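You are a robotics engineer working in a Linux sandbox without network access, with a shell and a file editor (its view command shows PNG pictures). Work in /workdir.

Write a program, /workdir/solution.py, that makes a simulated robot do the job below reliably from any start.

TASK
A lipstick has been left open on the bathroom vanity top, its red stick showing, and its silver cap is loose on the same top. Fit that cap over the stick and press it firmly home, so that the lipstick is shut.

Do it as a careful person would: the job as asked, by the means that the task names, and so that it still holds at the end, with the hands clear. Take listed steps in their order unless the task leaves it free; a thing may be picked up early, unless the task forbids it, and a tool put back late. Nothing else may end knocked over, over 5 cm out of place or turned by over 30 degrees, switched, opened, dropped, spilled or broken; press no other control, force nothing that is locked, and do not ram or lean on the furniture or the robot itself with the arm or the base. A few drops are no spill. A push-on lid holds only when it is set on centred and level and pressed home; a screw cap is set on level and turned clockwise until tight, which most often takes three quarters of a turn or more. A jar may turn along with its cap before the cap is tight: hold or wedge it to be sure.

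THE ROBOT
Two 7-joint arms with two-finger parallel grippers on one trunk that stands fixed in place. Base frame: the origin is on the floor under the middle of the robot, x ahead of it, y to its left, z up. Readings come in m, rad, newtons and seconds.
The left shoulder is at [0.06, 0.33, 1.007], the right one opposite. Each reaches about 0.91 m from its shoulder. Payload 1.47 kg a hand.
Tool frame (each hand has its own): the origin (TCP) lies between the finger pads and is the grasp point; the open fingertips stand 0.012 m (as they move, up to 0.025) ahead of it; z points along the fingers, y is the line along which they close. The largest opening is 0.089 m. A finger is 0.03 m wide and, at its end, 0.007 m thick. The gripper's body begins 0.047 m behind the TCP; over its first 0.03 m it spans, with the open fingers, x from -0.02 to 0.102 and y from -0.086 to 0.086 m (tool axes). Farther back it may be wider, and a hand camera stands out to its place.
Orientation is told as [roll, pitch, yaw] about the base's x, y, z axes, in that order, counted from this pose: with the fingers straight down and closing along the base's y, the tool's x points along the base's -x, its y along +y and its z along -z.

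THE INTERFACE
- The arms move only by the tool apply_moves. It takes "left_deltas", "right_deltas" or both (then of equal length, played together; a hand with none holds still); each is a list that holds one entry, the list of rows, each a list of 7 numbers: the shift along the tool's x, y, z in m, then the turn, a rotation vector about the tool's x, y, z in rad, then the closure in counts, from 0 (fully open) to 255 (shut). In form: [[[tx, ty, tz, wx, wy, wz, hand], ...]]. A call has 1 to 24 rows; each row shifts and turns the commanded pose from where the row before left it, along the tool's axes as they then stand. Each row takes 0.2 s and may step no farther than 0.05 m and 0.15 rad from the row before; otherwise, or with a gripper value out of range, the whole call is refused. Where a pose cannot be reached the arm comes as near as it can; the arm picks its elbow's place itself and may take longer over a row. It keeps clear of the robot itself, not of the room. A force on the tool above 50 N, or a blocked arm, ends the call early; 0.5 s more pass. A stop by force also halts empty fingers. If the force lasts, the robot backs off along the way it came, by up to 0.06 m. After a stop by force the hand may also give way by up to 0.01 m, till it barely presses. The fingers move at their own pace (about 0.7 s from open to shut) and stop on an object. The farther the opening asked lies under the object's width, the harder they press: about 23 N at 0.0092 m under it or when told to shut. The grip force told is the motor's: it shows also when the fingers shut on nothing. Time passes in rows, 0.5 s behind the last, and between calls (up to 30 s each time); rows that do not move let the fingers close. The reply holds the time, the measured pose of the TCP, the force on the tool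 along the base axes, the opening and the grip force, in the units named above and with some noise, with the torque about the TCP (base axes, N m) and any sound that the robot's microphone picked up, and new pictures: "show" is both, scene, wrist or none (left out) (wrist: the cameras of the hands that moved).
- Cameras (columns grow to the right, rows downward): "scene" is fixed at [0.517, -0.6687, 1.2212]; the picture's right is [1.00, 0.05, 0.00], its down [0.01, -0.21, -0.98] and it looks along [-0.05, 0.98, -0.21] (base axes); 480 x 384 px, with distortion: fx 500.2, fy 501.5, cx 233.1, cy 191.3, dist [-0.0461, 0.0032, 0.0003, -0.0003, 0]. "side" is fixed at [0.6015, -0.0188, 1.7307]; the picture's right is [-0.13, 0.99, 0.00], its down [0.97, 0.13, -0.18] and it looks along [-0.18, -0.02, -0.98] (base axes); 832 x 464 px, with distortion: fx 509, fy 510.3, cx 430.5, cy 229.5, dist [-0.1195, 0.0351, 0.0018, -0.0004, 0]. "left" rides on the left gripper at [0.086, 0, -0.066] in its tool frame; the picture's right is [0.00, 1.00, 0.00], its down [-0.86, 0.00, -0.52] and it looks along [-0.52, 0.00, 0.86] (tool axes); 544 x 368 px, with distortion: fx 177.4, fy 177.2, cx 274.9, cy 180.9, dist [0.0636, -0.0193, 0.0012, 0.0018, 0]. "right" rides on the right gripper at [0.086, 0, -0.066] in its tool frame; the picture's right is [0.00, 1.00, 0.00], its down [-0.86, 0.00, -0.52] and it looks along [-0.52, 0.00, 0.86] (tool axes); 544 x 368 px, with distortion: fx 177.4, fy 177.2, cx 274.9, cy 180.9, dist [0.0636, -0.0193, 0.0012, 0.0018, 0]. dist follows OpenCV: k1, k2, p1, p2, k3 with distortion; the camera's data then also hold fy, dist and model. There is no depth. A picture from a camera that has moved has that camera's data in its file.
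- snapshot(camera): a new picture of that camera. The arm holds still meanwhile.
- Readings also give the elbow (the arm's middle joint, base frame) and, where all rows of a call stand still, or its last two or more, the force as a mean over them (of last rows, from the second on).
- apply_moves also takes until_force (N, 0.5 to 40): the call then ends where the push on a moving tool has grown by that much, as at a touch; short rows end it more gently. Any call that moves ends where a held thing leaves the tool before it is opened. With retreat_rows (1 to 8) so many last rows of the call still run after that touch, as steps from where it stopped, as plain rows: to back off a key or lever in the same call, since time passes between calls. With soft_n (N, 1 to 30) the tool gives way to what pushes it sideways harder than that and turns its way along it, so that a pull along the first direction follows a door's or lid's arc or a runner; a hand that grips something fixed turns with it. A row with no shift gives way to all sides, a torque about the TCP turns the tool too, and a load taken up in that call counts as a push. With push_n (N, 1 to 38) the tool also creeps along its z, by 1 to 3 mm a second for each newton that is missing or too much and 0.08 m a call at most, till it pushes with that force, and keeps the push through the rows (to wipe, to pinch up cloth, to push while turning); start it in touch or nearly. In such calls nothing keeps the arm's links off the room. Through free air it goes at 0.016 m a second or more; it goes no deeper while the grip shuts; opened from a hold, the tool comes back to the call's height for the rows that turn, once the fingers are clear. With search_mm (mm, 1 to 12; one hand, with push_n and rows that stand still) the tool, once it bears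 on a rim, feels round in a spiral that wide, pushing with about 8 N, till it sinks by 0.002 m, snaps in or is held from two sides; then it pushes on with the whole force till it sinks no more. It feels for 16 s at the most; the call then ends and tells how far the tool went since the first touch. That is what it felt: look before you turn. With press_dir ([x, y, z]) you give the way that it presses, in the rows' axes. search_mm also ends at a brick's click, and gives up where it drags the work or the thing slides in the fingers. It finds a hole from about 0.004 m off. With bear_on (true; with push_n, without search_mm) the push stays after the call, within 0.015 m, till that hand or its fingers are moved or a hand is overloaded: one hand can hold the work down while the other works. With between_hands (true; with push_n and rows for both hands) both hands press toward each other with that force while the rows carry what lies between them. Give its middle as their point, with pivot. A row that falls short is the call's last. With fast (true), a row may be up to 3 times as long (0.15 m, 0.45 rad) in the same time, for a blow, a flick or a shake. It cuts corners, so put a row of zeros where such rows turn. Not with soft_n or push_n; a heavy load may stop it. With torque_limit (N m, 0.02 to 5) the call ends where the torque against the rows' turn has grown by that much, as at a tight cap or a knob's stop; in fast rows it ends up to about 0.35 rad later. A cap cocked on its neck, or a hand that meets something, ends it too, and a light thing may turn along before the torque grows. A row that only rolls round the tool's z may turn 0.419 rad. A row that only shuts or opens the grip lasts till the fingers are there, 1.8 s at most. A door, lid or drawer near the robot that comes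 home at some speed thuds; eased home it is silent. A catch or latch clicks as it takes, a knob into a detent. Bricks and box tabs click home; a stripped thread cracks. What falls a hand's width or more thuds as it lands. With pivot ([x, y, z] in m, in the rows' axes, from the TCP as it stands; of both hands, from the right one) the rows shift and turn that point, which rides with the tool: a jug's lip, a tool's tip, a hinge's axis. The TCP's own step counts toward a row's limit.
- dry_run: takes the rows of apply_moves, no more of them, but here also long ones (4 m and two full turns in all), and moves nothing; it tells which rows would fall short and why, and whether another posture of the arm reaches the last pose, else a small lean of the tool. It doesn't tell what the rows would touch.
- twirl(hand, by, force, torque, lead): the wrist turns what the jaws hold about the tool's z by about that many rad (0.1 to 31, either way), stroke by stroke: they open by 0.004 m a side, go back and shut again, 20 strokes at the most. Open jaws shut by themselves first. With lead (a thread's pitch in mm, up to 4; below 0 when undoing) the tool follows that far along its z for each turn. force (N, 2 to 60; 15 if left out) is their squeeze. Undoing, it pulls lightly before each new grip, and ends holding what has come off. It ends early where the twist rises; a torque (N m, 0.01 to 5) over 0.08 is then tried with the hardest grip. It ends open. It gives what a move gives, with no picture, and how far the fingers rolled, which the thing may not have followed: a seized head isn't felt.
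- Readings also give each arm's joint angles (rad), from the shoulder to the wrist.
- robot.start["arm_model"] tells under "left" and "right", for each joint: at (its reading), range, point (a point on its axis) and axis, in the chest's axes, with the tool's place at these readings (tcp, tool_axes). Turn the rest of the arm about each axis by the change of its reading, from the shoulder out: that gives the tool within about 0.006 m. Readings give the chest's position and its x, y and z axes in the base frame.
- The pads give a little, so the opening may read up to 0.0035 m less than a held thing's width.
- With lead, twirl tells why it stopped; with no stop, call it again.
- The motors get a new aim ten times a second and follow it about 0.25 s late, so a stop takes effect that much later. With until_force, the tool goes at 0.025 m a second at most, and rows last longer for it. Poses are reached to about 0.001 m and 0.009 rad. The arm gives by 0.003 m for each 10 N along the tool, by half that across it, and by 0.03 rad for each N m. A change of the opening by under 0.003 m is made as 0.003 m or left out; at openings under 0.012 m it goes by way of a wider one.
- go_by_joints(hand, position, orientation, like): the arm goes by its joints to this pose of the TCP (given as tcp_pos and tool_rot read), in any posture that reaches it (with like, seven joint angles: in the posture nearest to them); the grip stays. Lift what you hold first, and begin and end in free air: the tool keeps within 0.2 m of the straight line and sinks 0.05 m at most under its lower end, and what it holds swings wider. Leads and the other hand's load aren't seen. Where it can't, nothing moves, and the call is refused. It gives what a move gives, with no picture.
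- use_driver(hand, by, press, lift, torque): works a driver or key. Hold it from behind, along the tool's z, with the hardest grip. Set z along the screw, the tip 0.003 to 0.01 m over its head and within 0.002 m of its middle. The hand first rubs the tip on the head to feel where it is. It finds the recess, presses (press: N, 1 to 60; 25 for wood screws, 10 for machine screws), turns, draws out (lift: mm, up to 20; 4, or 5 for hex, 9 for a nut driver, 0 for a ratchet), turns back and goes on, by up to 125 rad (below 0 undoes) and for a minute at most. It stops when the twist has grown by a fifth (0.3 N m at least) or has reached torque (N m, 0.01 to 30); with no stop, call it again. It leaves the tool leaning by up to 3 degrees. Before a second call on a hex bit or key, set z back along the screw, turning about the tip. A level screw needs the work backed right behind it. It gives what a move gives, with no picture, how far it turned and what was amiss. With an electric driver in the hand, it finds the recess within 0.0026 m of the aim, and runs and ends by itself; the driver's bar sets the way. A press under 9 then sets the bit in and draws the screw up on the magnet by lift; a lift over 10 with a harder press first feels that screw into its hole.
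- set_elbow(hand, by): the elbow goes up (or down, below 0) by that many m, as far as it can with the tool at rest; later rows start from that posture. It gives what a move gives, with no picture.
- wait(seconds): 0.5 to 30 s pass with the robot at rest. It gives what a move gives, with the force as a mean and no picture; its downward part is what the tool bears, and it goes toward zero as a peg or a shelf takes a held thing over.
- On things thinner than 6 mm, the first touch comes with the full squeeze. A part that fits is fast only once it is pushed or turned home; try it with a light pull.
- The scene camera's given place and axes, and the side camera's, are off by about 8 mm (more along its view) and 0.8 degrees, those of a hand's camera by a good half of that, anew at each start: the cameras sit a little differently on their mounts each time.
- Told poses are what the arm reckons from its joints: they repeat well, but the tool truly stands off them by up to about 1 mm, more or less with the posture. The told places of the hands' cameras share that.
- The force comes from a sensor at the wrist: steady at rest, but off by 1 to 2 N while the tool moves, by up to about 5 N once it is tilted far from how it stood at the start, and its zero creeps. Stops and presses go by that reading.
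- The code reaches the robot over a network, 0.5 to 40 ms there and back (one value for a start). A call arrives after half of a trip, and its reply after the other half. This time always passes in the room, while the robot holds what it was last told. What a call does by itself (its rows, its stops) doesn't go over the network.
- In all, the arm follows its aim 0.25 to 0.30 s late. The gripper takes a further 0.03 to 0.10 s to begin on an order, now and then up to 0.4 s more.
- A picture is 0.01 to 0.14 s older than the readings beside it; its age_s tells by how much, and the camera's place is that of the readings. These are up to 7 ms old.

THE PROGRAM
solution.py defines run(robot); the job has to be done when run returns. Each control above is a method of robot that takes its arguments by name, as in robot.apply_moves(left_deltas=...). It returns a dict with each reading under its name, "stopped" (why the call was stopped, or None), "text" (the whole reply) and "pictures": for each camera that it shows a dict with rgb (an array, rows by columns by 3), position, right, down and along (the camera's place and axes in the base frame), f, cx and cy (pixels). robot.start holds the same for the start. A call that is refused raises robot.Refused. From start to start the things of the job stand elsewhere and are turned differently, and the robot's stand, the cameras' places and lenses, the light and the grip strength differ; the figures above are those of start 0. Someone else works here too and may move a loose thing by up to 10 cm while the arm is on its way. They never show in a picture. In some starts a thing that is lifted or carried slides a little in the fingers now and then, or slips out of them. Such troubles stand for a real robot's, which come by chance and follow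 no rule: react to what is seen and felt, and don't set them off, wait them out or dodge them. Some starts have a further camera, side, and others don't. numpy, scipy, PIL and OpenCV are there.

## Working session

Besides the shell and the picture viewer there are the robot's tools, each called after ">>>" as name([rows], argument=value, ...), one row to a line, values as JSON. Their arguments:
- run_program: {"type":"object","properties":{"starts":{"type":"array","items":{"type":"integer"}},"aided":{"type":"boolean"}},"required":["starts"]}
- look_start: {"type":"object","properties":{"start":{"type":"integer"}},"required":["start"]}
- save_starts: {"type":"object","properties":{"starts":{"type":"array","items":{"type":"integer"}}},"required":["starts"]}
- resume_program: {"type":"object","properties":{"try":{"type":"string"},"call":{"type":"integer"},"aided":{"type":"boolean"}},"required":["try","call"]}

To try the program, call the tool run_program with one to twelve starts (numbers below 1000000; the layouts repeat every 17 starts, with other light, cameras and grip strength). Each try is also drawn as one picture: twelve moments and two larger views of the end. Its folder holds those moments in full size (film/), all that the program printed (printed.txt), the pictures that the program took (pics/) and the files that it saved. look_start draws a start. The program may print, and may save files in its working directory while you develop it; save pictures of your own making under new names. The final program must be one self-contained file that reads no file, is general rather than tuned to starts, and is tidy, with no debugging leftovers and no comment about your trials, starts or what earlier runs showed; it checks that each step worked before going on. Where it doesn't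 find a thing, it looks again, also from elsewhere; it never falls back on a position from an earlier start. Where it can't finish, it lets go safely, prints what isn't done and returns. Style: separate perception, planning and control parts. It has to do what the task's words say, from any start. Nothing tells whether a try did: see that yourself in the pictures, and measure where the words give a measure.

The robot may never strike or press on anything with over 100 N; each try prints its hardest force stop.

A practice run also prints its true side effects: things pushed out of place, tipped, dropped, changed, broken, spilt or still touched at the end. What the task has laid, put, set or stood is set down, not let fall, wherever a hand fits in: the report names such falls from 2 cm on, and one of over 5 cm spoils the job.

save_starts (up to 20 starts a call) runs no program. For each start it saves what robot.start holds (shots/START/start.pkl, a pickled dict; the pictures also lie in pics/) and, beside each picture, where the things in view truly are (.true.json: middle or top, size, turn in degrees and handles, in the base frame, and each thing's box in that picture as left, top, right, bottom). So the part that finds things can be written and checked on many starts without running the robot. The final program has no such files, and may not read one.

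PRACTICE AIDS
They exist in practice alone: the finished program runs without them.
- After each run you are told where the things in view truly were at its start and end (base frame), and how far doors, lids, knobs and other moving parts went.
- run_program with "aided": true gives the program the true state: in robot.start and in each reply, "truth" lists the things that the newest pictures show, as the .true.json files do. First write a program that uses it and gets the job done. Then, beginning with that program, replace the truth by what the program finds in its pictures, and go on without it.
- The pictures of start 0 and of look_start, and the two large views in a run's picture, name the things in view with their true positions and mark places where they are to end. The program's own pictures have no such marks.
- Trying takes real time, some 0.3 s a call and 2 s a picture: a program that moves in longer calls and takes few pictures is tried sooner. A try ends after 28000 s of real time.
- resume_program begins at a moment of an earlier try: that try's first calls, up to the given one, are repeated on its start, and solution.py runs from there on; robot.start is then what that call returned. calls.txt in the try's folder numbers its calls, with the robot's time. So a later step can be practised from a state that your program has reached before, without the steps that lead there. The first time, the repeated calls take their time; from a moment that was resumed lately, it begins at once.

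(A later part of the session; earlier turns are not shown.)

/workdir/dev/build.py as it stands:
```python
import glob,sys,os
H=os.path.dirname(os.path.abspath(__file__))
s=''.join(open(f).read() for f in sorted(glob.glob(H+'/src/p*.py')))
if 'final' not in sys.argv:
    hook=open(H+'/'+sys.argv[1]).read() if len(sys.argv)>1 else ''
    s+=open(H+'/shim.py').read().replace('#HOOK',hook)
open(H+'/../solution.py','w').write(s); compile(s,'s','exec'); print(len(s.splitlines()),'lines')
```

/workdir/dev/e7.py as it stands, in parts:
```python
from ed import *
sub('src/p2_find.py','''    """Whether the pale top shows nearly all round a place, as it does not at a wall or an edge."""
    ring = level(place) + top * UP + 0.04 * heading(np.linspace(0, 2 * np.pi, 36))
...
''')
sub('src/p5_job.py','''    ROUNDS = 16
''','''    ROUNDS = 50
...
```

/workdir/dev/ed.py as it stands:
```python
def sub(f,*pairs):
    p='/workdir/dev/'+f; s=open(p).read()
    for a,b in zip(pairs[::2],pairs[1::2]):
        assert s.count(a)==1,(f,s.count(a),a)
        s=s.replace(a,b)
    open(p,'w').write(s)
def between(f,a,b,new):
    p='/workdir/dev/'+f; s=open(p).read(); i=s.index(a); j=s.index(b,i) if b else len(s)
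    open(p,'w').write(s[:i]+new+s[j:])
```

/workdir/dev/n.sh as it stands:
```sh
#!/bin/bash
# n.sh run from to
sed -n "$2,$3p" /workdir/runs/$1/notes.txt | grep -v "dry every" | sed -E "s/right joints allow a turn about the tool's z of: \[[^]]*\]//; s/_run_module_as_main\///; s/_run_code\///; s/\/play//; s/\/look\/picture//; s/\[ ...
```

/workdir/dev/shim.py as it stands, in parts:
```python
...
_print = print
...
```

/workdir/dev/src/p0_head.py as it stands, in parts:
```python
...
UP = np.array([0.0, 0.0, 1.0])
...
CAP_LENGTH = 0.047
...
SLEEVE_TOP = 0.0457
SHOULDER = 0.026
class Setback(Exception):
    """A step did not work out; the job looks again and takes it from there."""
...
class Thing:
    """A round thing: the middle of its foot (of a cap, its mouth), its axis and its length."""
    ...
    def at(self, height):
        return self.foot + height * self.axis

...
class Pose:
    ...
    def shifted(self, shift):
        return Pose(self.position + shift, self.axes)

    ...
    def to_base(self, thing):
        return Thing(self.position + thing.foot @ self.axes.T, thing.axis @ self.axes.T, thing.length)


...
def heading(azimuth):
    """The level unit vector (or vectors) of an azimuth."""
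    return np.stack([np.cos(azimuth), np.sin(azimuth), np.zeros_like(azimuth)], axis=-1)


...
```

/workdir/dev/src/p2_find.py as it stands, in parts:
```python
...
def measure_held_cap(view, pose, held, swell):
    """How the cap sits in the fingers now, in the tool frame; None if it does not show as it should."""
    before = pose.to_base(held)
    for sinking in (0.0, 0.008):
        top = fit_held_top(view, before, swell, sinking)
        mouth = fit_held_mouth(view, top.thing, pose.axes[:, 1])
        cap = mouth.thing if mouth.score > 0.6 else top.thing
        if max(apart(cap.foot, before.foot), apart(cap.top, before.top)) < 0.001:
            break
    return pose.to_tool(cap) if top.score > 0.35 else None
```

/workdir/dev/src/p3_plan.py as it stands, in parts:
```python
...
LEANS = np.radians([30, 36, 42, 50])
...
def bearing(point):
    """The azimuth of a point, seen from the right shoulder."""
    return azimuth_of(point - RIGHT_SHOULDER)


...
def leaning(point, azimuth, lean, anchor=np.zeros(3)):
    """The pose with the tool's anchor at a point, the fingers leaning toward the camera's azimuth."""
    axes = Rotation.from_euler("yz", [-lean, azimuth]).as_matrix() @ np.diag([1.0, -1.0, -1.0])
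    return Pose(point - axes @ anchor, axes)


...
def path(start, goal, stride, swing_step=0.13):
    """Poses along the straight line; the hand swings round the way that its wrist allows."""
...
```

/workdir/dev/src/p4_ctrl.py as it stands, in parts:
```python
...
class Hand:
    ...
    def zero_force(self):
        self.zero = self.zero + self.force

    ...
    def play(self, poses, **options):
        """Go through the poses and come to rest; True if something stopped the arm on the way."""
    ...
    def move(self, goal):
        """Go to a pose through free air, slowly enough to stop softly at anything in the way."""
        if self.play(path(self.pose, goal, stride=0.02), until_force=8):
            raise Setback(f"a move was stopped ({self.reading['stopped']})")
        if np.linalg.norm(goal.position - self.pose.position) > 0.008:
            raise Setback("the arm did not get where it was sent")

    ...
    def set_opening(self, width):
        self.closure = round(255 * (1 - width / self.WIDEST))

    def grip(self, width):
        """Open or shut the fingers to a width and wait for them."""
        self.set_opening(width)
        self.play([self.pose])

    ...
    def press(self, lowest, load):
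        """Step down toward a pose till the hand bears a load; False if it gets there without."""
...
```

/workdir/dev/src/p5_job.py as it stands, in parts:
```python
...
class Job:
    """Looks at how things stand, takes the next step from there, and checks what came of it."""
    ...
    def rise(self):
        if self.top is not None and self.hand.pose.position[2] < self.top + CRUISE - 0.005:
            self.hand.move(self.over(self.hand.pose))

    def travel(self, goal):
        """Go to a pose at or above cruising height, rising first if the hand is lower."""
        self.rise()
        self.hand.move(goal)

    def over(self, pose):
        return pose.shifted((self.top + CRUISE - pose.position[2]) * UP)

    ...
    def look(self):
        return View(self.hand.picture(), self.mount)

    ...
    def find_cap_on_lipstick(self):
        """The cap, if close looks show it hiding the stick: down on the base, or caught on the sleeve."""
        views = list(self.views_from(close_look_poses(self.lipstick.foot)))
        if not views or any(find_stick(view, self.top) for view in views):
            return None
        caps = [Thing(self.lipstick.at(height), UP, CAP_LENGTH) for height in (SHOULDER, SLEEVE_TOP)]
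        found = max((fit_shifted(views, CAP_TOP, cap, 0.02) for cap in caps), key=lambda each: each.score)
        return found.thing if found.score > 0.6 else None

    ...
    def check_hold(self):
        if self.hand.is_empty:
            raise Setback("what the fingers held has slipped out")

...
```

```bash
cd /workdir/dev; echo == 3; grep -n "PRINT\|  pic\|= calibrate\|locate_lip" ../runs/016_start3/notes.txt | cut -c1-150 | sed -n 1,14p;  grep -n "PRINT\|  pic\|= calibrate\|locate_lip" ../runs/016_start3/notes.txt | cut -c1-150 | tail -22; echo == 5; grep -n "PRINT\|  pic\|stopped" ../runs/016_start5/notes.txt | cut -c1-170 | sed -n '1,3p;13,30p'
```

```text
== 3
5:  pic 0 _real ('ick', [0.734, 0.032, 0.893], 0) ('cap', [0.58, -0.09, 0.883], 0)
17:PRINT staged
21:  pic 1 _real/calibrate_camera/first_of/pairs ('ick', [0.803, 0.102, 0.893], 0) ('cap', [0.58, -0.09, 0.883], 0)
24:  pic 2 _real/calibrate_camera/first_of/pairs ('ick', [0.803, 0.102, 0.893], 0) ('cap', [0.58, -0.09, 0.883], 0)
28:  pic 3 _real/calibrate_camera/first_of/pairs ('ick', [0.803, 0.102, 0.893], 0) ('cap', [0.58, -0.09, 0.883], 0)
35:  pic 4 _real/calibrate_camera/first_of/pairs ('ick', [0.803, 0.102, 0.893], 0) ('cap', [0.58, -0.09, 0.883], 0)
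41:  pic 5 _real/calibrate_camera/first_of/pairs ('ick', [0.803, 0.102, 0.893], 0) ('cap', [0.58, -0.09, 0.883], 0)
48:  pic 6 _real/calibrate_camera/first_of/pairs ('ick', [0.803, 0.102, 0.893], 0) ('cap', [0.58, -0.09, 0.883], 0)
56:  pic 7 _real/calibrate_camera ('ick', [0.803, 0.102, 0.893], 0) ('cap', [0.58, -0.09, 0.883], 0)
61:  pic 8 _real/calibrate_camera ('ick', [0.803, 0.102, 0.893], 0) ('cap', [0.58, -0.09, 0.883], 0)
66:  pic 9 _real/calibrate_camera ('ick', [0.803, 0.102, 0.893], 0) ('cap', [0.58, -0.09, 0.883], 0)
71:  pic 10 _real/calibrate_camera ('ick', [0.803, 0.102, 0.893], 0) ('cap', [0.58, -0.09, 0.883], 0)
76:  pic 11 _real/calibrate_camera ('ick', [0.803, 0.102, 0.893], 0) ('cap', [0.58, -0.09, 0.883], 0)
81:  pic 12 _real/calibrate_camera ('ick', [0.803, 0.102, 0.893], 0) ('cap', [0.58, -0.09, 0.883], 0)
851:  pic 127 _real/find_lipstick/first_of/pairs ('ick', [0.801, 0.1, 0.893], 0) ('cap', [0.801, 0.1, 0.91], 0)
853:= locate_lipstick None
856:  pic 128 _real/find_lipstick/first_of/pairs ('ick', [0.801, 0.1, 0.893], 0) ('cap', [0.801, 0.1, 0.91], 0)
858:= locate_lipstick None
860:= locate_lipstick None
863:  pic 129 _real/find_lipstick/first_of/pairs ('ick', [0.801, 0.1, 0.893], 0) ('cap', [0.801, 0.1, 0.91], 0)
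864:= locate_lipstick None
865:= locate_lipstick None
866:= locate_lipstick None
869:  pic 130 _real/find_lipstick/first_of/pairs ('ick', [0.801, 0.1, 0.893], 0) ('cap', [0.801, 0.1, 0.91], 0)
870:= locate_lipstick None
871:= locate_lipstick None
872:= locate_lipstick None
873:= locate_lipstick None
876:  pic 131 _real/find_lipstick/first_of/pairs ('ick', [0.801, 0.1, 0.893], 0) ('cap', [0.801, 0.1, 0.91], 0)
877:= locate_lipstick None
878:= locate_lipstick None
879:= locate_lipstick None
880:= locate_lipstick None
881:= locate_lipstick None
882:PRINT Setback: the open lipstick is nowhere to be seen.
884:PRINT Not done: the lipstick is not shut.
== 5
5:  pic 0 _real ('ick', [0.613, 0.077, 0.893], 0) ('cap', [0.58, -0.04, 0.883], 0)
12:    45.1 _real/set_down/lower [631.4  48.7 907.7] [-0.005, 0.526, -2.639] el [ 0.21 -0.23  1.24] F [-0.1, 0.2, 0.2] op 0.0208 28.1 stopped in row 24 (right hand): the 
16:PRINT staged
65:  pic 10 _real/find_cap/pairs/look_past_lipstick ('ick', [0.613, 0.077, 0.893], 0) ('cap', [0.629, 0.048, 0.883], 0)
70:  pic 11 _real/find_cap/pairs/look_past_lipstick ('ick', [0.613, 0.077, 0.893], 0) ('cap', [0.629, 0.048, 0.883], 0)
84:  pic 12 _real/find_cap/inspect_cap/look_past_lipstick ('ick', [0.613, 0.077, 0.893], 0) ('cap', [0.629, 0.048, 0.883], 0)
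89:  pic 13 _real/find_cap/inspect_cap/look_past_lipstick ('ick', [0.613, 0.077, 0.893], 0) ('cap', [0.629, 0.048, 0.883], 0)
94:  pic 14 _real/find_cap/inspect_cap/look_past_lipstick ('ick', [0.613, 0.077, 0.893], 0) ('cap', [0.629, 0.048, 0.883], 0)
102:  pic 15 _real/pick_up ('ick', [0.613, 0.077, 0.893], 0) ('cap', [0.629, 0.048, 0.883], 0)
106:  pic 16 _real/pick_up ('ick', [0.623, 0.08, 0.893], 0) ('cap', [0.63, 0.048, 0.884], 0)
111:  pic 17 _real/put_on/line_up ('ick', [0.623, 0.08, 0.893], 0) ('cap', [0.581, 0.054, 0.959], 0)
119:  pic 18 _real/put_on/line_up ('ick', [0.623, 0.08, 0.893], 0) ('cap', [0.59, 0.057, 0.959], 0)
126:  pic 19 _real/put_on/line_up ('ick', [0.623, 0.08, 0.893], 0) ('cap', [0.603, 0.065, 0.958], 0)
129:  pic 20 _real/put_on/line_up/has_slid ('ick', [0.623, 0.08, 0.893], 0) ('cap', [0.623, 0.08, 0.958], 0)
179:  pic 21 _real/find_cap_on_lipstick ('ick', [0.623, 0.08, 0.893], 0) ('cap', [0.623, 0.08, 0.91], 0)
182:  pic 22 _real/find_cap_on_lipstick ('ick', [0.623, 0.08, 0.893], 0) ('cap', [0.623, 0.08, 0.91], 0)
185:  pic 23 _real/find_cap_on_lipstick ('ick', [0.623, 0.08, 0.893], 0) ('cap', [0.623, 0.08, 0.91], 0)
192:PRINT Done: the cap is on the lipstick and pressed home.
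```

```bash
cd /workdir/dev; L=$(grep -n "pic .* pick_up" ../runs/016_start2/notes.txt | head -1 | cut -d: -f1); ./n.sh 016_start2 $L 9999 160 | grep -v "press/step\|ease/step\|= fit_shifted T.* 8[56][0-9]\.\|find_stick" | sed -E 's/el \[[^]]*\]//' | head -120
```

```text
(no output)
```

```bash
cd /workdir/dev; f=../runs/016_start2/notes.txt; L=$(grep -n "pic .*pick_up" $f | head -1 | cut -d: -f1); ./n.sh 016_start2 $L 9999 170 | grep -v "press/step\|ease/step\|= fit_shifted T.* 8[56][0-9]\.\|find_stick" | sed -E 's/el \[[^]]*\]//; s/_real\///' | head -100; echo; echo == 3;  f=../runs/016_start3/notes.txt; L=$(grep -n "release/grip" $f | tail -1 | cut -d: -f1); ./n.sh 016_start3 $((L-12)) $((L+18)) 170 | sed -E 's/el \[[^]]*\]//; s/_real\///'
```

```text
  pic 19 pick_up ('ick', [0.835, -0.018, 0.893], 0) ('cap', [0.58, -0.04, 0.883], 0)
   189.6 pick_up/take/lower [578.9 -40.6 900.5] [-0.003, 0.733, -2.637]  F [0.05, 0.44, 0.31] op 0.0459 0.1
   191.2 pick_up/take/grip [578.9 -40.6 900.6] [-0.003, 0.733, -2.639]  F [0.14, 0.45, 0.29] op 0.0207 23.1
  pic 20 pick_up ('ick', [0.835, -0.018, 0.893], 0) ('cap', [0.58, -0.04, 0.884], 0)
= fit_held_top T[578.57 -40.3  859.96]^ s0.59 w0.04
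   195.2 line_up/travel/rise/move [578.8 -40.3 974.4] [-0.004, 0.735, -2.639]  F [0.01, 0.26, 0.24] op 0.0207 23.0
   204.9 put_on/line_up/travel/move [796.2 -33.6 975.9] [0.004, 0.735, -2.754]  F [-0.13, 0.39, 0.09] op 0.0207 22.3
  pic 21 put_on/line_up ('ick', [0.835, -0.018, 0.893], 0) ('cap', [0.797, -0.033, 0.959], 0)
= fit_held_top T[796.28 -33.44 935.26][ -2.97   2.   999.99] s0.64 w0.04
= fit_held_mouth T[792.47 -34.98 935.43][ 78.03  34.8  996.34] s0.78 w0.00
= fit_held_top T[796.68 -33.25 936.9 ][ -2.97   2.   999.99] s0.60 w0.04
= fit_held_mouth T[792.61 -34.89 937.1 ][ 83.61  37.06 995.81] s0.77 w0.00
= measure_held_cap T[-28.85  -0.26  26.23][ 735.59   -0.   -677.42]
   206.3 put_on/line_up/travel/move [796.3 -33.5 974. ] [-0.004, 0.824, -2.763]  F [-0.06, 0.44, 0.26] op 0.0207 22.6
  pic 22 put_on/line_up ('ick', [0.835, -0.018, 0.893], 0) ('cap', [0.799, -0.032, 0.957], 5)
= fit_held_top T[795.67 -33.19 935.01][  3.37  -1.58 999.99] s0.59 w0.04
= fit_held_mouth T[795.13 -33.41 935.02][ 14.96   3.07 999.88] s0.68 w0.00
= measure_held_cap T[-29.32  -0.42  25.71][ 744.     -0.   -668.18]
   208.0 put_on/line_up/move [809.8 -27.8 973.4] [0.009, 0.838, -2.753]  F [-0.01, 0.39, 0.2] op 0.0207 23.0
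  pic 23 put_on/line_up ('ick', [0.835, -0.018, 0.893], 0) ('cap', [0.813, -0.027, 0.957], 6)
   210.1 put_on/line_up/move [833.8 -18.8 974. ] [-0.004, 0.843, -2.761]  F [0.11, 0.36, 0.22] op 0.0207 22.9
  pic 24 put_on/line_up/has_slid ('ick', [0.835, -0.018, 0.893], 0) ('cap', [0.837, -0.018, 0.957], 6)
= fit_held_top T[833.58 -18.37 935.01][ -2.69  -3.95 999.99] s0.64 w0.04
   232.8 put_on/slide_on/move [832.9 -18.7 952. ] [-0.002, 0.841, -2.761]  F [-0.03, 0.3, 0.33] op 0.0207 23.1
  pic 25 put_on/slide_on/has_slid ('ick', [0.836, -0.018, 0.893], 1) ('cap', [0.836, -0.018, 0.935], 6)
= fit_held_top T[832.32 -18.57 913.01][  -1.33   -1.97 1000.  ] s0.57 w0.04
   240.0 put_on/slide_on/move [834.3 -17.7 952.7] [0.002, 0.838, -2.752]  F [-0.09, 0.37, 0.35] op 0.0207 22.9
  pic 26 put_on/slide_on/has_slid ('ick', [0.837, -0.017, 0.893], 3) ('cap', [0.837, -0.017, 0.936], 6)
= fit_held_top T[833.53 -17.58 913.71][   0.45    1.63 1000.  ] s0.63 w0.04
   247.2 put_on/slide_on/move [832.9 -17.8 952.3] [0.002, 0.838, -2.761]  F [-0.18, 0.39, 0.36] op 0.0207 23.4
  pic 27 put_on/slide_on/has_slid ('ick', [0.836, -0.017, 0.893], 1) ('cap', [0.836, -0.017, 0.936], 6)
= fit_held_top T[832.25 -17.73 913.31][   0.46    1.63 1000.  ] s0.66 w0.04
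   256.8 put_on/slide_on/move [833.1 -19.1 952.9] [0.002, 0.838, -2.752]  F [-0.23, 0.43, 0.38] op 0.0207 23.3
  pic 28 put_on/slide_on/has_slid ('ick', [0.836, -0.018, 0.893], 1) ('cap', [0.836, -0.018, 0.936], 6)
= fit_held_top T[832.51 -19.18 913.91][   0.45    1.63 1000.  ] s0.62 w0.04
   265.2 put_on/slide_on/move [834.1 -19.5 952.1] [-0.005, 0.841, -2.761]  F [-0.39, 0.38, 0.35] op 0.0207 22.6
  pic 29 put_on/slide_on/has_slid ('ick', [0.837, -0.018, 0.893], 1) ('cap', [0.837, -0.018, 0.936], 6)
= fit_held_top T[833.61 -19.29 913.11][ -0.58  -3.83 999.99] s0.59 w0.04
   272.5 put_on/slide_on/move [834.  -18.3 952.1] [-0.005, 0.841, -2.761]  F [-0.4, 0.36, 0.43] op 0.0207 22.5
  pic 30 put_on/slide_on/has_slid ('ick', [0.837, -0.017, 0.893], 2) ('cap', [0.837, -0.017, 0.936], 6)
= fit_held_top T[833.64 -18.01 913.11][ -0.58  -3.83 999.99] s0.58 w0.04
   279.8 put_on/slide_on/move [833.5 -18.  953. ] [-0.005, 0.841, -2.761]  F [-0.33, 0.29, 0.36] op 0.0207 22.3
  pic 31 put_on/slide_on/has_slid ('ick', [0.836, -0.017, 0.893], 1) ('cap', [0.836, -0.017, 0.936], 6)
= fit_held_top T[832.78 -17.72 914.01][ -0.58  -3.83 999.99] s0.63 w0.04
   288.2 put_on/slide_on/move [832.  -17.6 951.8] [0.005, 0.836, -2.753]  F [-0.32, 0.42, 0.28] op 0.0207 22.7
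  pic 32 put_on/slide_on/has_slid ('ick', [0.836, -0.017, 0.893], 0) ('cap', [0.835, -0.017, 0.935], 6)
= fit_held_top T[831.44 -17.53 912.81][  1.55   4.24 999.99] s0.64 w0.04
   327.7 put_on/release/grip [831.9 -18.6 928. ] [-0.002, 0.839, -2.758]  F [-0.41, 0.32, 0.44] op 0.0408 0.2
   330.6 put_on/release/rise/move [831.7 -18.6 975.2] [-0.002, 0.839, -2.758]  F [-0.28, 0.34, 0.2] op 0.0408 0.0
   333.2 find_cap_on_lipstick/move [795.5 -32.9 974.8] [0.003, 0.524, -2.754]  F [-0.34, 0.33, 0.06] op 0.0888 0.1
  pic 33 find_cap_on_lipstick ('ick', [0.837, -0.017, 0.893], 0) ('cap', [0.837, -0.017, 0.911], 0)
   335.9 find_cap_on_lipstick/move [828.9  -9.5 975.1] [-0.002, 0.694, -2.766]  F [-0.3, 0.41, 0.12] op 0.0888 0.1
  pic 34 find_cap_on_lipstick ('ick', [0.837, -0.017, 0.893], 0) ('cap', [0.837, -0.017, 0.911], 0)
   337.7 find_cap_on_lipstick/move [837.4 -27.8 974.5] [0.003, 0.702, -2.752]  F [-0.48, 0.31, 0.24] op 0.0888 0.0
  pic 35 find_cap_on_lipstick ('ick', [0.837, -0.017, 0.893], 0) ('cap', [0.837, -0.017, 0.911], 0)
= fit_shifted T[835.62 -16.69 885.96]^ s0.97 w-0.02
= fit_shifted T[837.28 -15.71 905.66]^ s0.76 w-1.69
   339.3 press_on_top/travel/move [830.6 -17.7 974.7] [-0.002, 0.731, -2.756]  F [-0.48, 0.5, 0.27] op 0.0 18.5
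   340.6 press_on_top/move [831.6 -18.9 969.7] [-0.002, 0.731, -2.765]  F [-0.3, 0.45, 0.29] op 0.0 18.8
   369.5 find_cap_on_lipstick/rise/move [831.  -19.2 975.2] [-0.003, 0.73, -2.764]  F [-0.29, 0.45, 0.24] op 0.0 18.1
   372.0 find_cap_on_lipstick/move [795.9 -32.4 974.7] [0.0, 0.529, -2.761]  F [-0.4, 0.46, 0.19] op 0.0885 0.1
  pic 36 find_cap_on_lipstick ('ick', [0.837, -0.016, 0.893], 0) ('cap', [0.837, -0.016, 0.91], 0)
   374.7 find_cap_on_lipstick/move [828.8  -8.9 974.7] [0.004, 0.696, -2.758]  F [-0.23, 0.41, 0.27] op 0.0885 0.1
  pic 37 find_cap_on_lipstick ('ick', [0.837, -0.016, 0.893], 0) ('cap', [0.837, -0.016, 0.91], 0)
   376.6 find_cap_on_lipstick/move [836.6 -27.6 975. ] [0.004, 0.696, -2.758]  F [-0.43, 0.48, 0.26] op 0.0885 0.0
  pic 38 find_cap_on_lipstick ('ick', [0.837, -0.016, 0.893], 0) ('cap', [0.837, -0.016, 0.91], 0)
= fit_shifted T[835.56 -16.54 885.96]^ s0.95 w-0.04
= fit_shifted T[836.45 -16.2  905.66]^ s0.47 w-1.76
   395.2 withdraw/travel/move [ 430.4 -151.7 1099.2] [-0.009, 0.613, -2.845]  F [-0.4, 0.3, 0.6] op 0.0885 0.0
   396.0 withdraw/travel/move [ 430.5 -151.6 1099.2] [-0.009, 0.613, -2.845]  F [-0.46, 0.39, 0.33] op 0.0885 0.1
PRINT Done: the cap is on the lipstick and pressed home.

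== 3
   628.5 put_on/press/step [801.7 101.2 928.3] [0.002, 0.851, -2.611]  F [-0.92, -0.33, 12.16] op 0.0203 28.2
   629.6 put_on/press/step [802.1 101.4 928.4] [0.0, 0.847, -2.62]  F [-0.18, -0.56, 13.91] op 0.0203 27.9
   630.8 put_on/press/step [802.1 101.4 928.4] [0.0, 0.848, -2.62]  F [-0.99, -0.51, 14.84] op 0.0203 27.7
   631.9 put_on/press/step [802.  101.4 928.4] [0.0, 0.848, -2.62]  F [-1.5, -0.92, 16.67] op 0.0203 28.3
   633.1 put_on/press/step [801.8 101.3 928.3] [0.0, 0.854, -2.609]  F [0.27, 0.1, 18.0] op 0.0203 28.2
   634.2 put_on/ease/step [802.1 101.4 928.4] [0.0, 0.848, -2.609]  F [-0.68, -0.12, 15.42] op 0.0203 27.7
   635.4 put_on/ease/step [801.9 101.3 928.3] [0.0, 0.85, -2.611]  F [1.63, 1.05, 12.51] op 0.0203 28.1
   636.5 put_on/ease/step [802.4 101.4 928.3] [-0.003, 0.843, -2.613]  F [0.64, 1.03, 10.02] op 0.0203 27.8
   637.7 put_on/ease/step [801.6 101.4 928.4] [0.009, 0.848, -2.602]  F [1.42, 1.4, 7.34] op 0.0203 27.9
   638.9 put_on/ease/step [802.  101.5 928.4] [0.005, 0.841, -2.604]  F [-0.21, 1.02, 4.96] op 0.0203 27.9
   640.0 put_on/ease/step [801.7 100.8 928.8] [-0.007, 0.843, -2.622]  F [-0.29, 0.13, 2.48] op 0.0203 27.7
   641.1 put_on/ease/step [801.9 100.6 929.2] [-0.007, 0.843, -2.613]  F [-0.32, 0.19, -0.26] op 0.0203 27.5
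   642.5 put_on/release/grip [801.9 100.6 929.3] [-0.007, 0.843, -2.613]  F [-0.37, 0.1, -0.37] op 0.0403 0.0
   645.4 put_on/release/rise/move [801.4 101.1 976.8] [-0.007, 0.843, -2.613]  F [-0.5, -0.05, -0.42] op 0.0403 0.1
   647.9 find_cap_on_lipstick/move [766.8  79.9 975.8] [0.007, 0.614, -2.613]  F [-0.35, 0.18, -0.14] op 0.0889 0.1
  pic 69 find_cap_on_lipstick ('ick', [0.801, 0.1, 0.893], 0) ('cap', [0.801, 0.1, 0.91], 0)
   650.5 find_cap_on_lipstick/move [796.3 108.3 975.7] [-0.005, 0.867, -2.618]  F [-0.45, 0.05, -0.25] op 0.0889 0.1
  pic 70 find_cap_on_lipstick ('ick', [0.801, 0.1, 0.893], 0) ('cap', [0.801, 0.1, 0.91], 0)
   652.3 find_cap_on_lipstick/move [806.3  91.  976.7] [-0.002, 0.876, -2.616]  F [-0.51, 0.14, -0.36] op 0.0889 0.1
  pic 71 find_cap_on_lipstick ('ick', [0.801, 0.1, 0.893], 0) ('cap', [0.801, 0.1, 0.91], 0)
= find_stick None
= find_stick None
= find_stick None
= fit_shifted T[799.94  99.31 887.14]^ s0.53 w0.46
= fit_shifted T[799.79  99.29 906.84]^ s0.43 w-1.35
   671.5 find_lipstick/first_of/pairs/move [ 427.9 -147.6 1100. ] [0.003, 0.614, -2.841]  F [0.0, 0.1, -0.2] op 0.0889 0.1
   672.4 find_lipstick/first_of/pairs/move [ 428.  -147.5 1100. ] [0.001, 0.613, -2.841]  F [-0.15, 0.17, -0.22] op 0.0889 0.0
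```

```bash
cd /workdir/dev; cat > e8.py <<'EOF'
from ed import *
sub('src/p2_find.py','''    before = pose.to_base(held)
    for sinking''','''    before = pose.to_base(held)
    mouth_shows = np.linalg.norm(np.cross(view.eye - before.top, before.axis)) > 0.028
    for sinking''','if mouth.score > 0.6 else','if mouth_shows and mouth.score > 0.6 else')
sub('src/p5_job.py','''        caps = [Thing(self.lipstick.at(height), UP, CAP_LENGTH) for height in (SHOULDER, SLEEVE_TOP)]
''','''        heights = (SHOULDER,) if self.is_home else (SHOULDER, SLEEVE_TOP)
        caps = [Thing(self.lipstick.at(height), UP, CAP_LENGTH) for height in heights]
''','found.score > 0.6 else None','found.score > 0.5 else None')
EOF
python e8.py; cat > hook_mix.py <<'EOF'
_job = _real
_CASES = {(668, 58): ('drop', .012, 5.0), (735, -18): ('lean', 42, 0), (734, 32): ('perch', .002, 1.), (572, 2): ('tip', 0.3, 0), (554, 26): ('tip', 2.0, 0),
          (643, 64): ('tip', -1.2, 0), (613, 77): ('perch', .003, 4.), (561, 21): ('drop', .015, 0.8), (698, 43): ('drop', .012, 2.2), (671, 48): ('lean', 36, 0)}
def _real(robot):
    global LEANS
    c = _T['lipstick']['centre']; kind, a, b = _CASES[min(_CASES, key=lambda k: np.hypot(k[0] - c[0] * 1e3, k[1] - c[1] * 1e3))]; _print('case', kind, a, b)
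    once = []; slide = Job.slide_on; cal = Job.calibrate_camera
    def tell(self): self.look(); _print({n[-3:]: (t['centre'], t['tilt']) for n, t in _T.items() if n.startswith('lipstick')})
    def slide_on(self):
        if not once:
            once.append(1); self.hand.move(self.hand.pose.shifted(a * heading(np.float64(b))))
            if kind == 'perch': self.hand.zero_force(); self.hand.press(self.hand.pose.shifted(-0.04 * UP), 2)
            self.hand.grip(0.045); self.hand.play([self.hand.pose] * 4); tell(self); self.check_hold()
        return slide(self)
    def calibrate_camera(self):
        cal(self); az = np.float64(a); tip = self.lipstick.at(0.043)
        pose = leaning(tip - 0.035 * heading(az), bearing(tip), np.radians(30), np.array([0, 0, .02]))
        self.hand.set_opening(0); self.travel(self.over(pose)); self.hand.move(pose)
        self.hand.play(path(self.hand.pose, pose.shifted(0.045 * heading(az)), 0.02)); self.rise(); tell(self); raise Setback('staged')
    if kind == 'lean': LEANS = LEANS[LEANS > np.radians(a - 1)]
    elif kind == 'tip': Job.calibrate_camera = calibrate_camera
    else: Job.slide_on = slide_on
    _job(robot)
EOF
python build.py hook_mix.py
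```

```text
1331 lines
```

>>> run_program(starts=[0,1,2,4,5,6,8,9,15,105], aided=true)

```text
start 0: the program ran to its end; ended at 344 s after 197 calls; force stops 0; side effects: none; picture: runs/017_start0/film.png
truly, at the start (base frame, m): lipstick middle [0.668, 0.058, 0.893], turned -74.0 degrees; vanity light switch middle [0.706, 0.233, 1.196], turned to -0.0 degrees (shut 0.0, open 44.0); lipstick cap middle [0.58, -0.09, 0.883], turned -90.0 degrees; exhaust fan switch middle [0.754, 0.233, 1.196], turned to -0.0 degrees (shut 0.0, open 44.0)
truly, at the end (base frame, m): lipstick middle [0.667, 0.058, 0.893], turned -74.0 degrees; lipstick cap middle [0.667, 0.058, 0.91], turned -59.0 degrees; left tip-out tray middle [0.473, -0.273, 0.717], turned to -0.0 degrees (shut 0.0, open 40.0); vanity light switch middle [0.706, 0.233, 1.196], turned to -0.0 degrees (shut 0.0, open 44.0)
truly, parts that move: vanity light switch turns from 0 (shut) to 44 (open) degrees: -0 at the start, -0 to -0 on the way, -0 at the end; exhaust fan switch turns from 0 (shut) to 44 (open) degrees: -0 at the start, -0 to -0 on the way, -0 at the end; left tip-out tray turns from 0 (shut) to 40 (open) degrees: -0 at the start, -0 to -0 on the way, -0 at the end; left vanity drawer slides from 0 (shut) to 328 (open) mm: 0 at the start, 0 to 0 on the way, 0 at the end; basin stopper slides from 0 (shut) to 15 (open) mm: 0 at the start, 0 to 0 on the way, 0 at the end
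case drop 0.012 5.0
{'ick': ([0.668, 0.058, 0.893], 0), 'cap': ([0.62, -0.086, 0.871], 90)}
Setback: what the fingers held has slipped out.
Done: the cap is on the lipstick and pressed home.
pics 46 t 344.2 real 754

start 1: the program ran to its end; ended at 4384 s after 2117 calls; force stops 0; side effects: lipstick red was pushed out of place; picture: runs/017_start1/film.png
truly, at the start (base frame, m): lipstick middle [0.643, 0.064, 0.893], turned -170.0 degrees; lipstick cap middle [0.58, -0.04, 0.883], turned -90.0 degrees; vanity light switch middle [0.706, 0.283, 1.196], turned to -0.0 degrees (shut 0.0, open 44.0); left tip-out tray middle [0.473, -0.223, 0.717], turned to -0.0 degrees (shut 0.0, open 40.0); exhaust fan switch middle [0.754, 0.283, 1.196], turned to -0.0 degrees (shut 0.0, open 44.0)
truly, at the end (base frame, m): lipstick middle [0.64, 0.064, 0.87], turned 169.0 degrees; lipstick cap middle [0.58, -0.04, 0.883], turned -90.0 degrees; left tip-out tray middle [0.473, -0.223, 0.717], turned to -0.0 degrees (shut 0.0, open 40.0); vanity light switch middle [0.706, 0.283, 1.196], turned to -0.0 degrees (shut 0.0, open 44.0)
truly, parts that move: vanity light switch turns from 0 (shut) to 44 (open) degrees: -0 at the start, -0 to -0 on the way, -0 at the end; left tip-out tray turns from 0 (shut) to 40 (open) degrees: -0 at the start, -0 to -0 on the way, -0 at the end; exhaust fan switch turns from 0 (shut) to 44 (open) degrees: -0 at the start, -0 to -0 on the way, -0 at the end; hand soap bottle pump slides from 0 (shut) to 8 (open) mm: -0 at the start, -0 to -0 on the way, -0 at the end; left vanity drawer slides from 0 (shut) to 328 (open) mm: 0 at the start, 0 to 0 on the way, 0 at the end
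case tip -1.2 0
{'ick': ([0.672, 0.025, 0.87], 90), 'cap': ([0.58, -0.04, 0.883], 0)}
Setback: staged.
Not done: the lipstick is not shut.
pics 508 t 4384.1 real 7830

start 2: the program ran to its end; ended at 182 s after 113 calls; force stops 0; side effects: none; picture: runs/017_start2/film.png
truly, at the start (base frame, m): lipstick middle [0.735, -0.018, 0.893], turned -86.0 degrees; lipstick cap middle [0.58, -0.04, 0.883], turned -90.0 degrees; vanity light switch middle [0.706, 0.283, 1.196], turned to -0.0 degrees (shut 0.0, open 44.0); left tip-out tray middle [0.473, -0.223, 0.717], turned to -0.0 degrees (shut 0.0, open 40.0); exhaust fan switch middle [0.754, 0.283, 1.196], turned to -0.0 degrees (shut 0.0, open 44.0)
truly, at the end (base frame, m): lipstick middle [0.734, -0.018, 0.893], turned -86.0 degrees; lipstick cap middle [0.734, -0.018, 0.91], turned -94.0 degrees; left tip-out tray middle [0.473, -0.223, 0.717], turned to -0.0 degrees (shut 0.0, open 40.0); vanity light switch middle [0.706, 0.283, 1.196], turned to -0.0 degrees (shut 0.0, open 44.0)
truly, parts that move: vanity light switch turns from 0 (shut) to 44 (open) degrees: -0 at the start, -0 to -0 on the way, -0 at the end; left tip-out tray turns from 0 (shut) to 40 (open) degrees: -0 at the start, -0 to -0 on the way, -0 at the end; exhaust fan switch turns from 0 (shut) to 44 (open) degrees: -0 at the start, -0 to -0 on the way, -0 at the end; hand soap bottle pump slides from 0 (shut) to 8 (open) mm: -0 at the start, -0 to -0 on the way, -0 at the end; left vanity drawer slides from 0 (shut) to 328 (open) mm: 0 at the start, 0 to 0 on the way, 0 at the end; basin stopper slides from 0 (shut) to 15 (open) mm: 0 at the start, 0 to 0 on the way, 0 at the end; faucet lever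 turns from 0 (shut) to 25 (open) degrees: -0 at the start, -0 to -0 on the way, -0 at the end; faucet temperature collar turns from -45 (shut) to 45 (open) degrees: 0 at the start, 0 to 0 on the way, 0 at the end
case lean 42 0
Done: the cap is on the lipstick and pressed home.
pics 22 t 181.7 real 441

start 4: the program ran to its end; ended at 363 s after 210 calls; force stops 0; side effects: none; picture: runs/017_start4/film.png
truly, at the start (base frame, m): lipstick middle [0.572, 0.002, 0.893], turned 14.0 degrees; vanity light switch middle [0.706, 0.233, 1.196], turned to -0.0 degrees (shut 0.0, open 44.0); lipstick cap middle [0.58, -0.09, 0.883], turned -90.0 degrees
truly, at the end (base frame, m): lipstick middle [0.57, 0.001, 0.893], turned -40.0 degrees; lipstick cap middle [0.57, 0.001, 0.91], turned -82.0 degrees; left tip-out tray middle [0.473, -0.273, 0.717], turned to -0.0 degrees (shut 0.0, open 40.0); vanity light switch middle [0.706, 0.233, 1.196], turned to -0.0 degrees (shut 0.0, open 44.0)
truly, parts that move: vanity light switch turns from 0 (shut) to 44 (open) degrees: -0 at the start, -0 to -0 on the way, -0 at the end; left tip-out tray turns from 0 (shut) to 40 (open) degrees: -0 at the start, -0 to -0 on the way, -0 at the end; left vanity drawer slides from 0 (shut) to 328 (open) mm: 0 at the start, 0 to 0 on the way, 0 at the end; hand soap bottle pump slides from 0 (shut) to 8 (open) mm: -0 at the start, -0 to -0 on the way, -0 at the end; basin stopper slides from 0 (shut) to 15 (open) mm: 0 at the start, 0 to 0 on the way, 0 at the end
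case tip 0.3 0
{'ick': ([0.619, 0.016, 0.87], 90), 'cap': ([0.58, -0.09, 0.883], 0)}
Setback: staged.
Done: the cap is on the lipstick and pressed home.
pics 45 t 362.6 real 787

start 5: the program ran to its end; ended at 169 s after 121 calls; force stops 0; side effects: none; picture: runs/017_start5/film.png
truly, at the start (base frame, m): lipstick middle [0.613, 0.077, 0.893], turned 136.0 degrees; vanity light switch middle [0.706, 0.283, 1.196], turned to -0.0 degrees (shut 0.0, open 44.0); lipstick cap middle [0.58, -0.04, 0.883], turned -90.0 degrees; exhaust fan switch middle [0.754, 0.283, 1.196], turned to -0.0 degrees (shut 0.0, open 44.0)
truly, at the end (base frame, m): lipstick middle [0.613, 0.077, 0.893], turned 136.0 degrees; lipstick cap middle [0.613, 0.077, 0.91], turned -89.0 degrees; left tip-out tray middle [0.473, -0.223, 0.717], turned to -0.0 degrees (shut 0.0, open 40.0); vanity light switch middle [0.706, 0.283, 1.196], turned to -0.0 degrees (shut 0.0, open 44.0)
truly, parts that move: vanity light switch turns from 0 (shut) to 44 (open) degrees: -0 at the start, -0 to -0 on the way, -0 at the end; exhaust fan switch turns from 0 (shut) to 44 (open) degrees: -0 at the start, -0 to -0 on the way, -0 at the end; left tip-out tray turns from 0 (shut) to 40 (open) degrees: -0 at the start, -0 to -0 on the way, -0 at the end; left vanity drawer slides from 0 (shut) to 328 (open) mm: 0 at the start, 0 to 0 on the way, 0 at the end; basin stopper slides from 0 (shut) to 15 (open) mm: 0 at the start, 0 to 0 on the way, 0 at the end
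case perch 0.003 4.0
{'ick': ([0.613, 0.077, 0.893], 0), 'cap': ([0.613, 0.077, 0.911], 0)}
Setback: what the fingers held has slipped out.
Done: the cap is on the lipstick and pressed home.
pics 26 t 168.9 real 398

start 6: the program ran to its end; ended at 370 s after 215 calls; force stops 0; side effects: none; picture: runs/017_start6/film.png
truly, at the start (base frame, m): lipstick middle [0.554, 0.026, 0.893], turned -27.0 degrees; vanity light switch middle [0.706, 0.283, 1.196], turned to -0.0 degrees (shut 0.0, open 44.0); lipstick cap middle [0.58, -0.04, 0.883], turned -90.0 degrees; exhaust fan switch middle [0.754, 0.283, 1.196], turned to -0.0 degrees (shut 0.0, open 44.0); left tip-out tray middle [0.473, -0.223, 0.717], turned to -0.0 degrees (shut 0.0, open 40.0)
truly, at the end (base frame, m): lipstick middle [0.527, 0.057, 0.893], turned 171.0 degrees; lipstick cap middle [0.527, 0.057, 0.91], turned -80.0 degrees; left tip-out tray middle [0.473, -0.223, 0.717], turned to -0.0 degrees (shut 0.0, open 40.0); vanity light switch middle [0.706, 0.283, 1.196], turned to -0.0 degrees (shut 0.0, open 44.0)
truly, parts that move: vanity light switch turns from 0 (shut) to 44 (open) degrees: -0 at the start, -0 to -0 on the way, -0 at the end; exhaust fan switch turns from 0 (shut) to 44 (open) degrees: -0 at the start, -0 to -0 on the way, -0 at the end; left tip-out tray turns from 0 (shut) to 40 (open) degrees: -0 at the start, -0 to -0 on the way, -0 at the end; left vanity drawer slides from 0 (shut) to 328 (open) mm: 0 at the start, 0 to 0 on the way, 0 at the end; hand soap bottle pump slides from 0 (shut) to 8 (open) mm: -0 at the start, -0 to -0 on the way, -0 at the end; basin stopper slides from 0 (shut) to 15 (open) mm: 0 at the start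, 0 to 0 on the way, 0 at the end
case tip 2.0 0
{'ick': ([0.534, 0.071, 0.87], 90), 'cap': ([0.58, -0.04, 0.883], 0)}
Setback: staged.
Done: the cap is on the lipstick and pressed home.
pics 46 t 369.8 real 808

start 8: the program ran to its end; ended at 175 s after 114 calls; force stops 0; side effects: none; picture: runs/017_start8/film.png
truly, at the start (base frame, m): lipstick middle [0.671, 0.048, 0.893], turned 61.0 degrees; lipstick cap middle [0.53, 0.01, 0.883], turned -90.0 degrees; vanity light switch middle [0.656, 0.333, 1.196], turned to -0.0 degrees (shut 0.0, open 44.0); exhaust fan switch middle [0.704, 0.333, 1.196], turned to -0.0 degrees (shut 0.0, open 44.0); left tip-out tray middle [0.423, -0.173, 0.717], turned to -0.0 degrees (shut 0.0, open 40.0)
truly, at the end (base frame, m): lipstick middle [0.67, 0.046, 0.893], turned 61.0 degrees; lipstick cap middle [0.67, 0.046, 0.91], turned -95.0 degrees; left tip-out tray middle [0.423, -0.173, 0.717], turned to -0.0 degrees (shut 0.0, open 40.0); vanity light switch middle [0.656, 0.333, 1.196], turned to -0.0 degrees (shut 0.0, open 44.0); exhaust fan switch middle [0.704, 0.333, 1.196], turned to -0.0 degrees (shut 0.0, open 44.0)
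truly, parts that move: vanity light switch turns from 0 (shut) to 44 (open) degrees: -0 at the start, -0 to -0 on the way, -0 at the end; exhaust fan switch turns from 0 (shut) to 44 (open) degrees: -0 at the start, -0 to -0 on the way, -0 at the end; left tip-out tray turns from 0 (shut) to 40 (open) degrees: -0 at the start, -0 to -0 on the way, -0 at the end; left vanity drawer slides from 0 (shut) to 328 (open) mm: 0 at the start, 0 to 0 on the way, 0 at the end; basin stopper slides from 0 (shut) to 15 (open) mm: 0 at the start, 0 to 0 on the way, 0 at the end
case lean 36 0
Done: the cap is on the lipstick and pressed home.
pics 22 t 174.7 real 412

start 9: the program ran to its end; ended at 1083 s after 647 calls; force stops 0; side effects: none; picture: runs/017_start9/film.png
truly, at the start (base frame, m): lipstick middle [0.698, 0.043, 0.893], turned -65.0 degrees; lipstick cap middle [0.58, -0.04, 0.883], turned -90.0 degrees; vanity light switch middle [0.706, 0.283, 1.196], turned to -0.0 degrees (shut 0.0, open 44.0); exhaust fan switch middle [0.754, 0.283, 1.196], turned to -0.0 degrees (shut 0.0, open 44.0); left tip-out tray middle [0.473, -0.222, 0.717], turned to -0.0 degrees (shut 0.0, open 40.0)
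truly, at the end (base frame, m): lipstick middle [0.697, 0.043, 0.893], turned -65.0 degrees; lipstick cap middle [0.697, 0.043, 0.91], turned 62.0 degrees; left tip-out tray middle [0.473, -0.222, 0.717], turned to -0.0 degrees (shut 0.0, open 40.0); vanity light switch middle [0.706, 0.283, 1.196], turned to -0.0 degrees (shut 0.0, open 44.0)
truly, parts that move: vanity light switch turns from 0 (shut) to 44 (open) degrees: -0 at the start, -0 to -0 on the way, -0 at the end; exhaust fan switch turns from 0 (shut) to 44 (open) degrees: -0 at the start, -0 to -0 on the way, -0 at the end; left tip-out tray turns from 0 (shut) to 40 (open) degrees: -0 at the start, -0 to -0 on the way, -0 at the end; hand soap bottle pump slides from 0 (shut) to 8 (open) mm: -0 at the start, -0 to -0 on the way, -0 at the end; left vanity drawer slides from 0 (shut) to 328 (open) mm: 0 at the start, 0 to 0 on the way, 0 at the end; basin stopper slides from 0 (shut) to 15 (open) mm: 0 at the start, 0 to 0 on the way, 0 at the end
case drop 0.012 2.2
{'ick': ([0.698, 0.043, 0.893], 0), 'cap': ([0.649, 0.045, 0.871], 90)}
Setback: what the fingers held has slipped out.
Setback: a move was stopped (stopped in row 12 (right hand): the held thing left the tool; the commanded pose is now the measured one).
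Setback: the cap does not go over the stick.
Setback: the cap does not go over the stick.
Setback: the cap does not go over the stick.
Setback: the cap does not go over the stick.
Setback: a move was stopped (stopped in row 2 (right hand): the held thing left the tool; the commanded pose is now the measured one).
Setback: a move was stopped (stopped in row 15 (right hand): the held thing left the tool; the commanded pose is now the measured one).
Setback: a move was stopped (stopped in row 14 (right hand): the held thing left the tool; the commanded pose is now the measured one).
Done: the cap is on the lipstick and pressed home.
pics 158 t 1083.1 real 2257

start 15: the program ran to its end; ended at 730 s after 365 calls; force stops 0; side effects: none; picture: runs/017_start15/film.png
truly, at the start (base frame, m): lipstick middle [0.561, 0.021, 0.893], turned 146.0 degrees; lipstick cap middle [0.58, -0.04, 0.883], turned -90.0 degrees; vanity light switch middle [0.706, 0.283, 1.196], turned to -0.0 degrees (shut 0.0, open 44.0); left tip-out tray middle [0.473, -0.223, 0.717], turned to -0.0 degrees (shut 0.0, open 40.0); exhaust fan switch middle [0.754, 0.283, 1.196], turned to -0.0 degrees (shut 0.0, open 44.0)
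truly, at the end (base frame, m): lipstick middle [0.561, 0.02, 0.893], turned 144.0 degrees; lipstick cap middle [0.561, 0.02, 0.91], turned -144.0 degrees; left tip-out tray middle [0.473, -0.223, 0.717], turned to -0.0 degrees (shut 0.0, open 40.0); vanity light switch middle [0.706, 0.283, 1.196], turned to -0.0 degrees (shut 0.0, open 44.0)
truly, parts that move: vanity light switch turns from 0 (shut) to 44 (open) degrees: -0 at the start, -0 to -0 on the way, -0 at the end; left tip-out tray turns from 0 (shut) to 40 (open) degrees: -0 at the start, -0 to -0 on the way, -0 at the end; exhaust fan switch turns from 0 (shut) to 44 (open) degrees: -0 at the start, -0 to -0 on the way, -0 at the end; hand soap bottle pump slides from 0 (shut) to 8 (open) mm: -0 at the start, -0 to -0 on the way, -0 at the end; left vanity drawer slides from 0 (shut) to 328 (open) mm: 0 at the start, 0 to 0 on the way, 0 at the end; basin stopper slides from 0 (shut) to 15 (open) mm: 0 at the start, 0 to 0 on the way, 0 at the end; faucet lever turns from 0 (shut) to 25 (open) degrees: -0 at the start, -0 to -0 on the way, -0 at the end
case drop 0.015 0.8
{'ick': ([0.561, 0.021, 0.893], 0), 'cap': ([0.608, 0.075, 0.871], 90)}
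Setback: what the fingers held has slipped out.
Setback: a move was stopped (stopped in row 2 (right hand): the held thing left the tool; the commanded pose is now the measured one).
Setback: a move was stopped (stopped in row 8 (right hand): the held thing left the tool; the commanded pose is now the measured one).
Setback: a move was stopped (stopped in row 3 (right hand): the held thing left the tool; the commanded pose is now the measured one).
Done: the cap is on the lipstick and pressed home.
pics 87 t 730.0 real 1460

start 105: the program ran to its end; ended at 195 s after 132 calls; force stops 0; side effects: none; picture: runs/017_start105/film.png
truly, at the start (base frame, m): lipstick middle [0.734, 0.032, 0.893], turned 173.0 degrees; vanity light switch middle [0.706, 0.233, 1.196], turned to -0.0 degrees (shut 0.0, open 44.0); lipstick cap middle [0.58, -0.09, 0.883], turned -90.0 degrees; exhaust fan switch middle [0.754, 0.233, 1.196], turned to -0.0 degrees (shut 0.0, open 44.0)
truly, at the end (base frame, m): lipstick middle [0.734, 0.032, 0.893], turned 173.0 degrees; lipstick cap middle [0.734, 0.032, 0.91], turned -59.0 degrees; left tip-out tray middle [0.473, -0.273, 0.717], turned to -0.0 degrees (shut 0.0, open 40.0); vanity light switch middle [0.706, 0.233, 1.196], turned to -0.0 degrees (shut 0.0, open 44.0)
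truly, parts that move: vanity light switch turns from 0 (shut) to 44 (open) degrees: -0 at the start, -0 to -0 on the way, -0 at the end; exhaust fan switch turns from 0 (shut) to 44 (open) degrees: -0 at the start, -0 to -0 on the way, -0 at the end; left tip-out tray turns from 0 (shut) to 40 (open) degrees: -0 at the start, -0 to -0 on the way, -0 at the end; hand soap bottle pump slides from 0 (shut) to 8 (open) mm: -0 at the start, -0 to -0 on the way, -0 at the end; left vanity drawer slides from 0 (shut) to 328 (open) mm: 0 at the start, 0 to 0 on the way, 0 at the end; basin stopper slides from 0 (shut) to 15 (open) mm: 0 at the start, 0 to 0 on the way, 0 at the end
case perch 0.002 1.0
{'ick': ([0.734, 0.032, 0.893], 0), 'cap': ([0.734, 0.032, 0.911], 0)}
Setback: what the fingers held has slipped out.
Done: the cap is on the lipstick and pressed home.
pics 29 t 195.4 real 461
```

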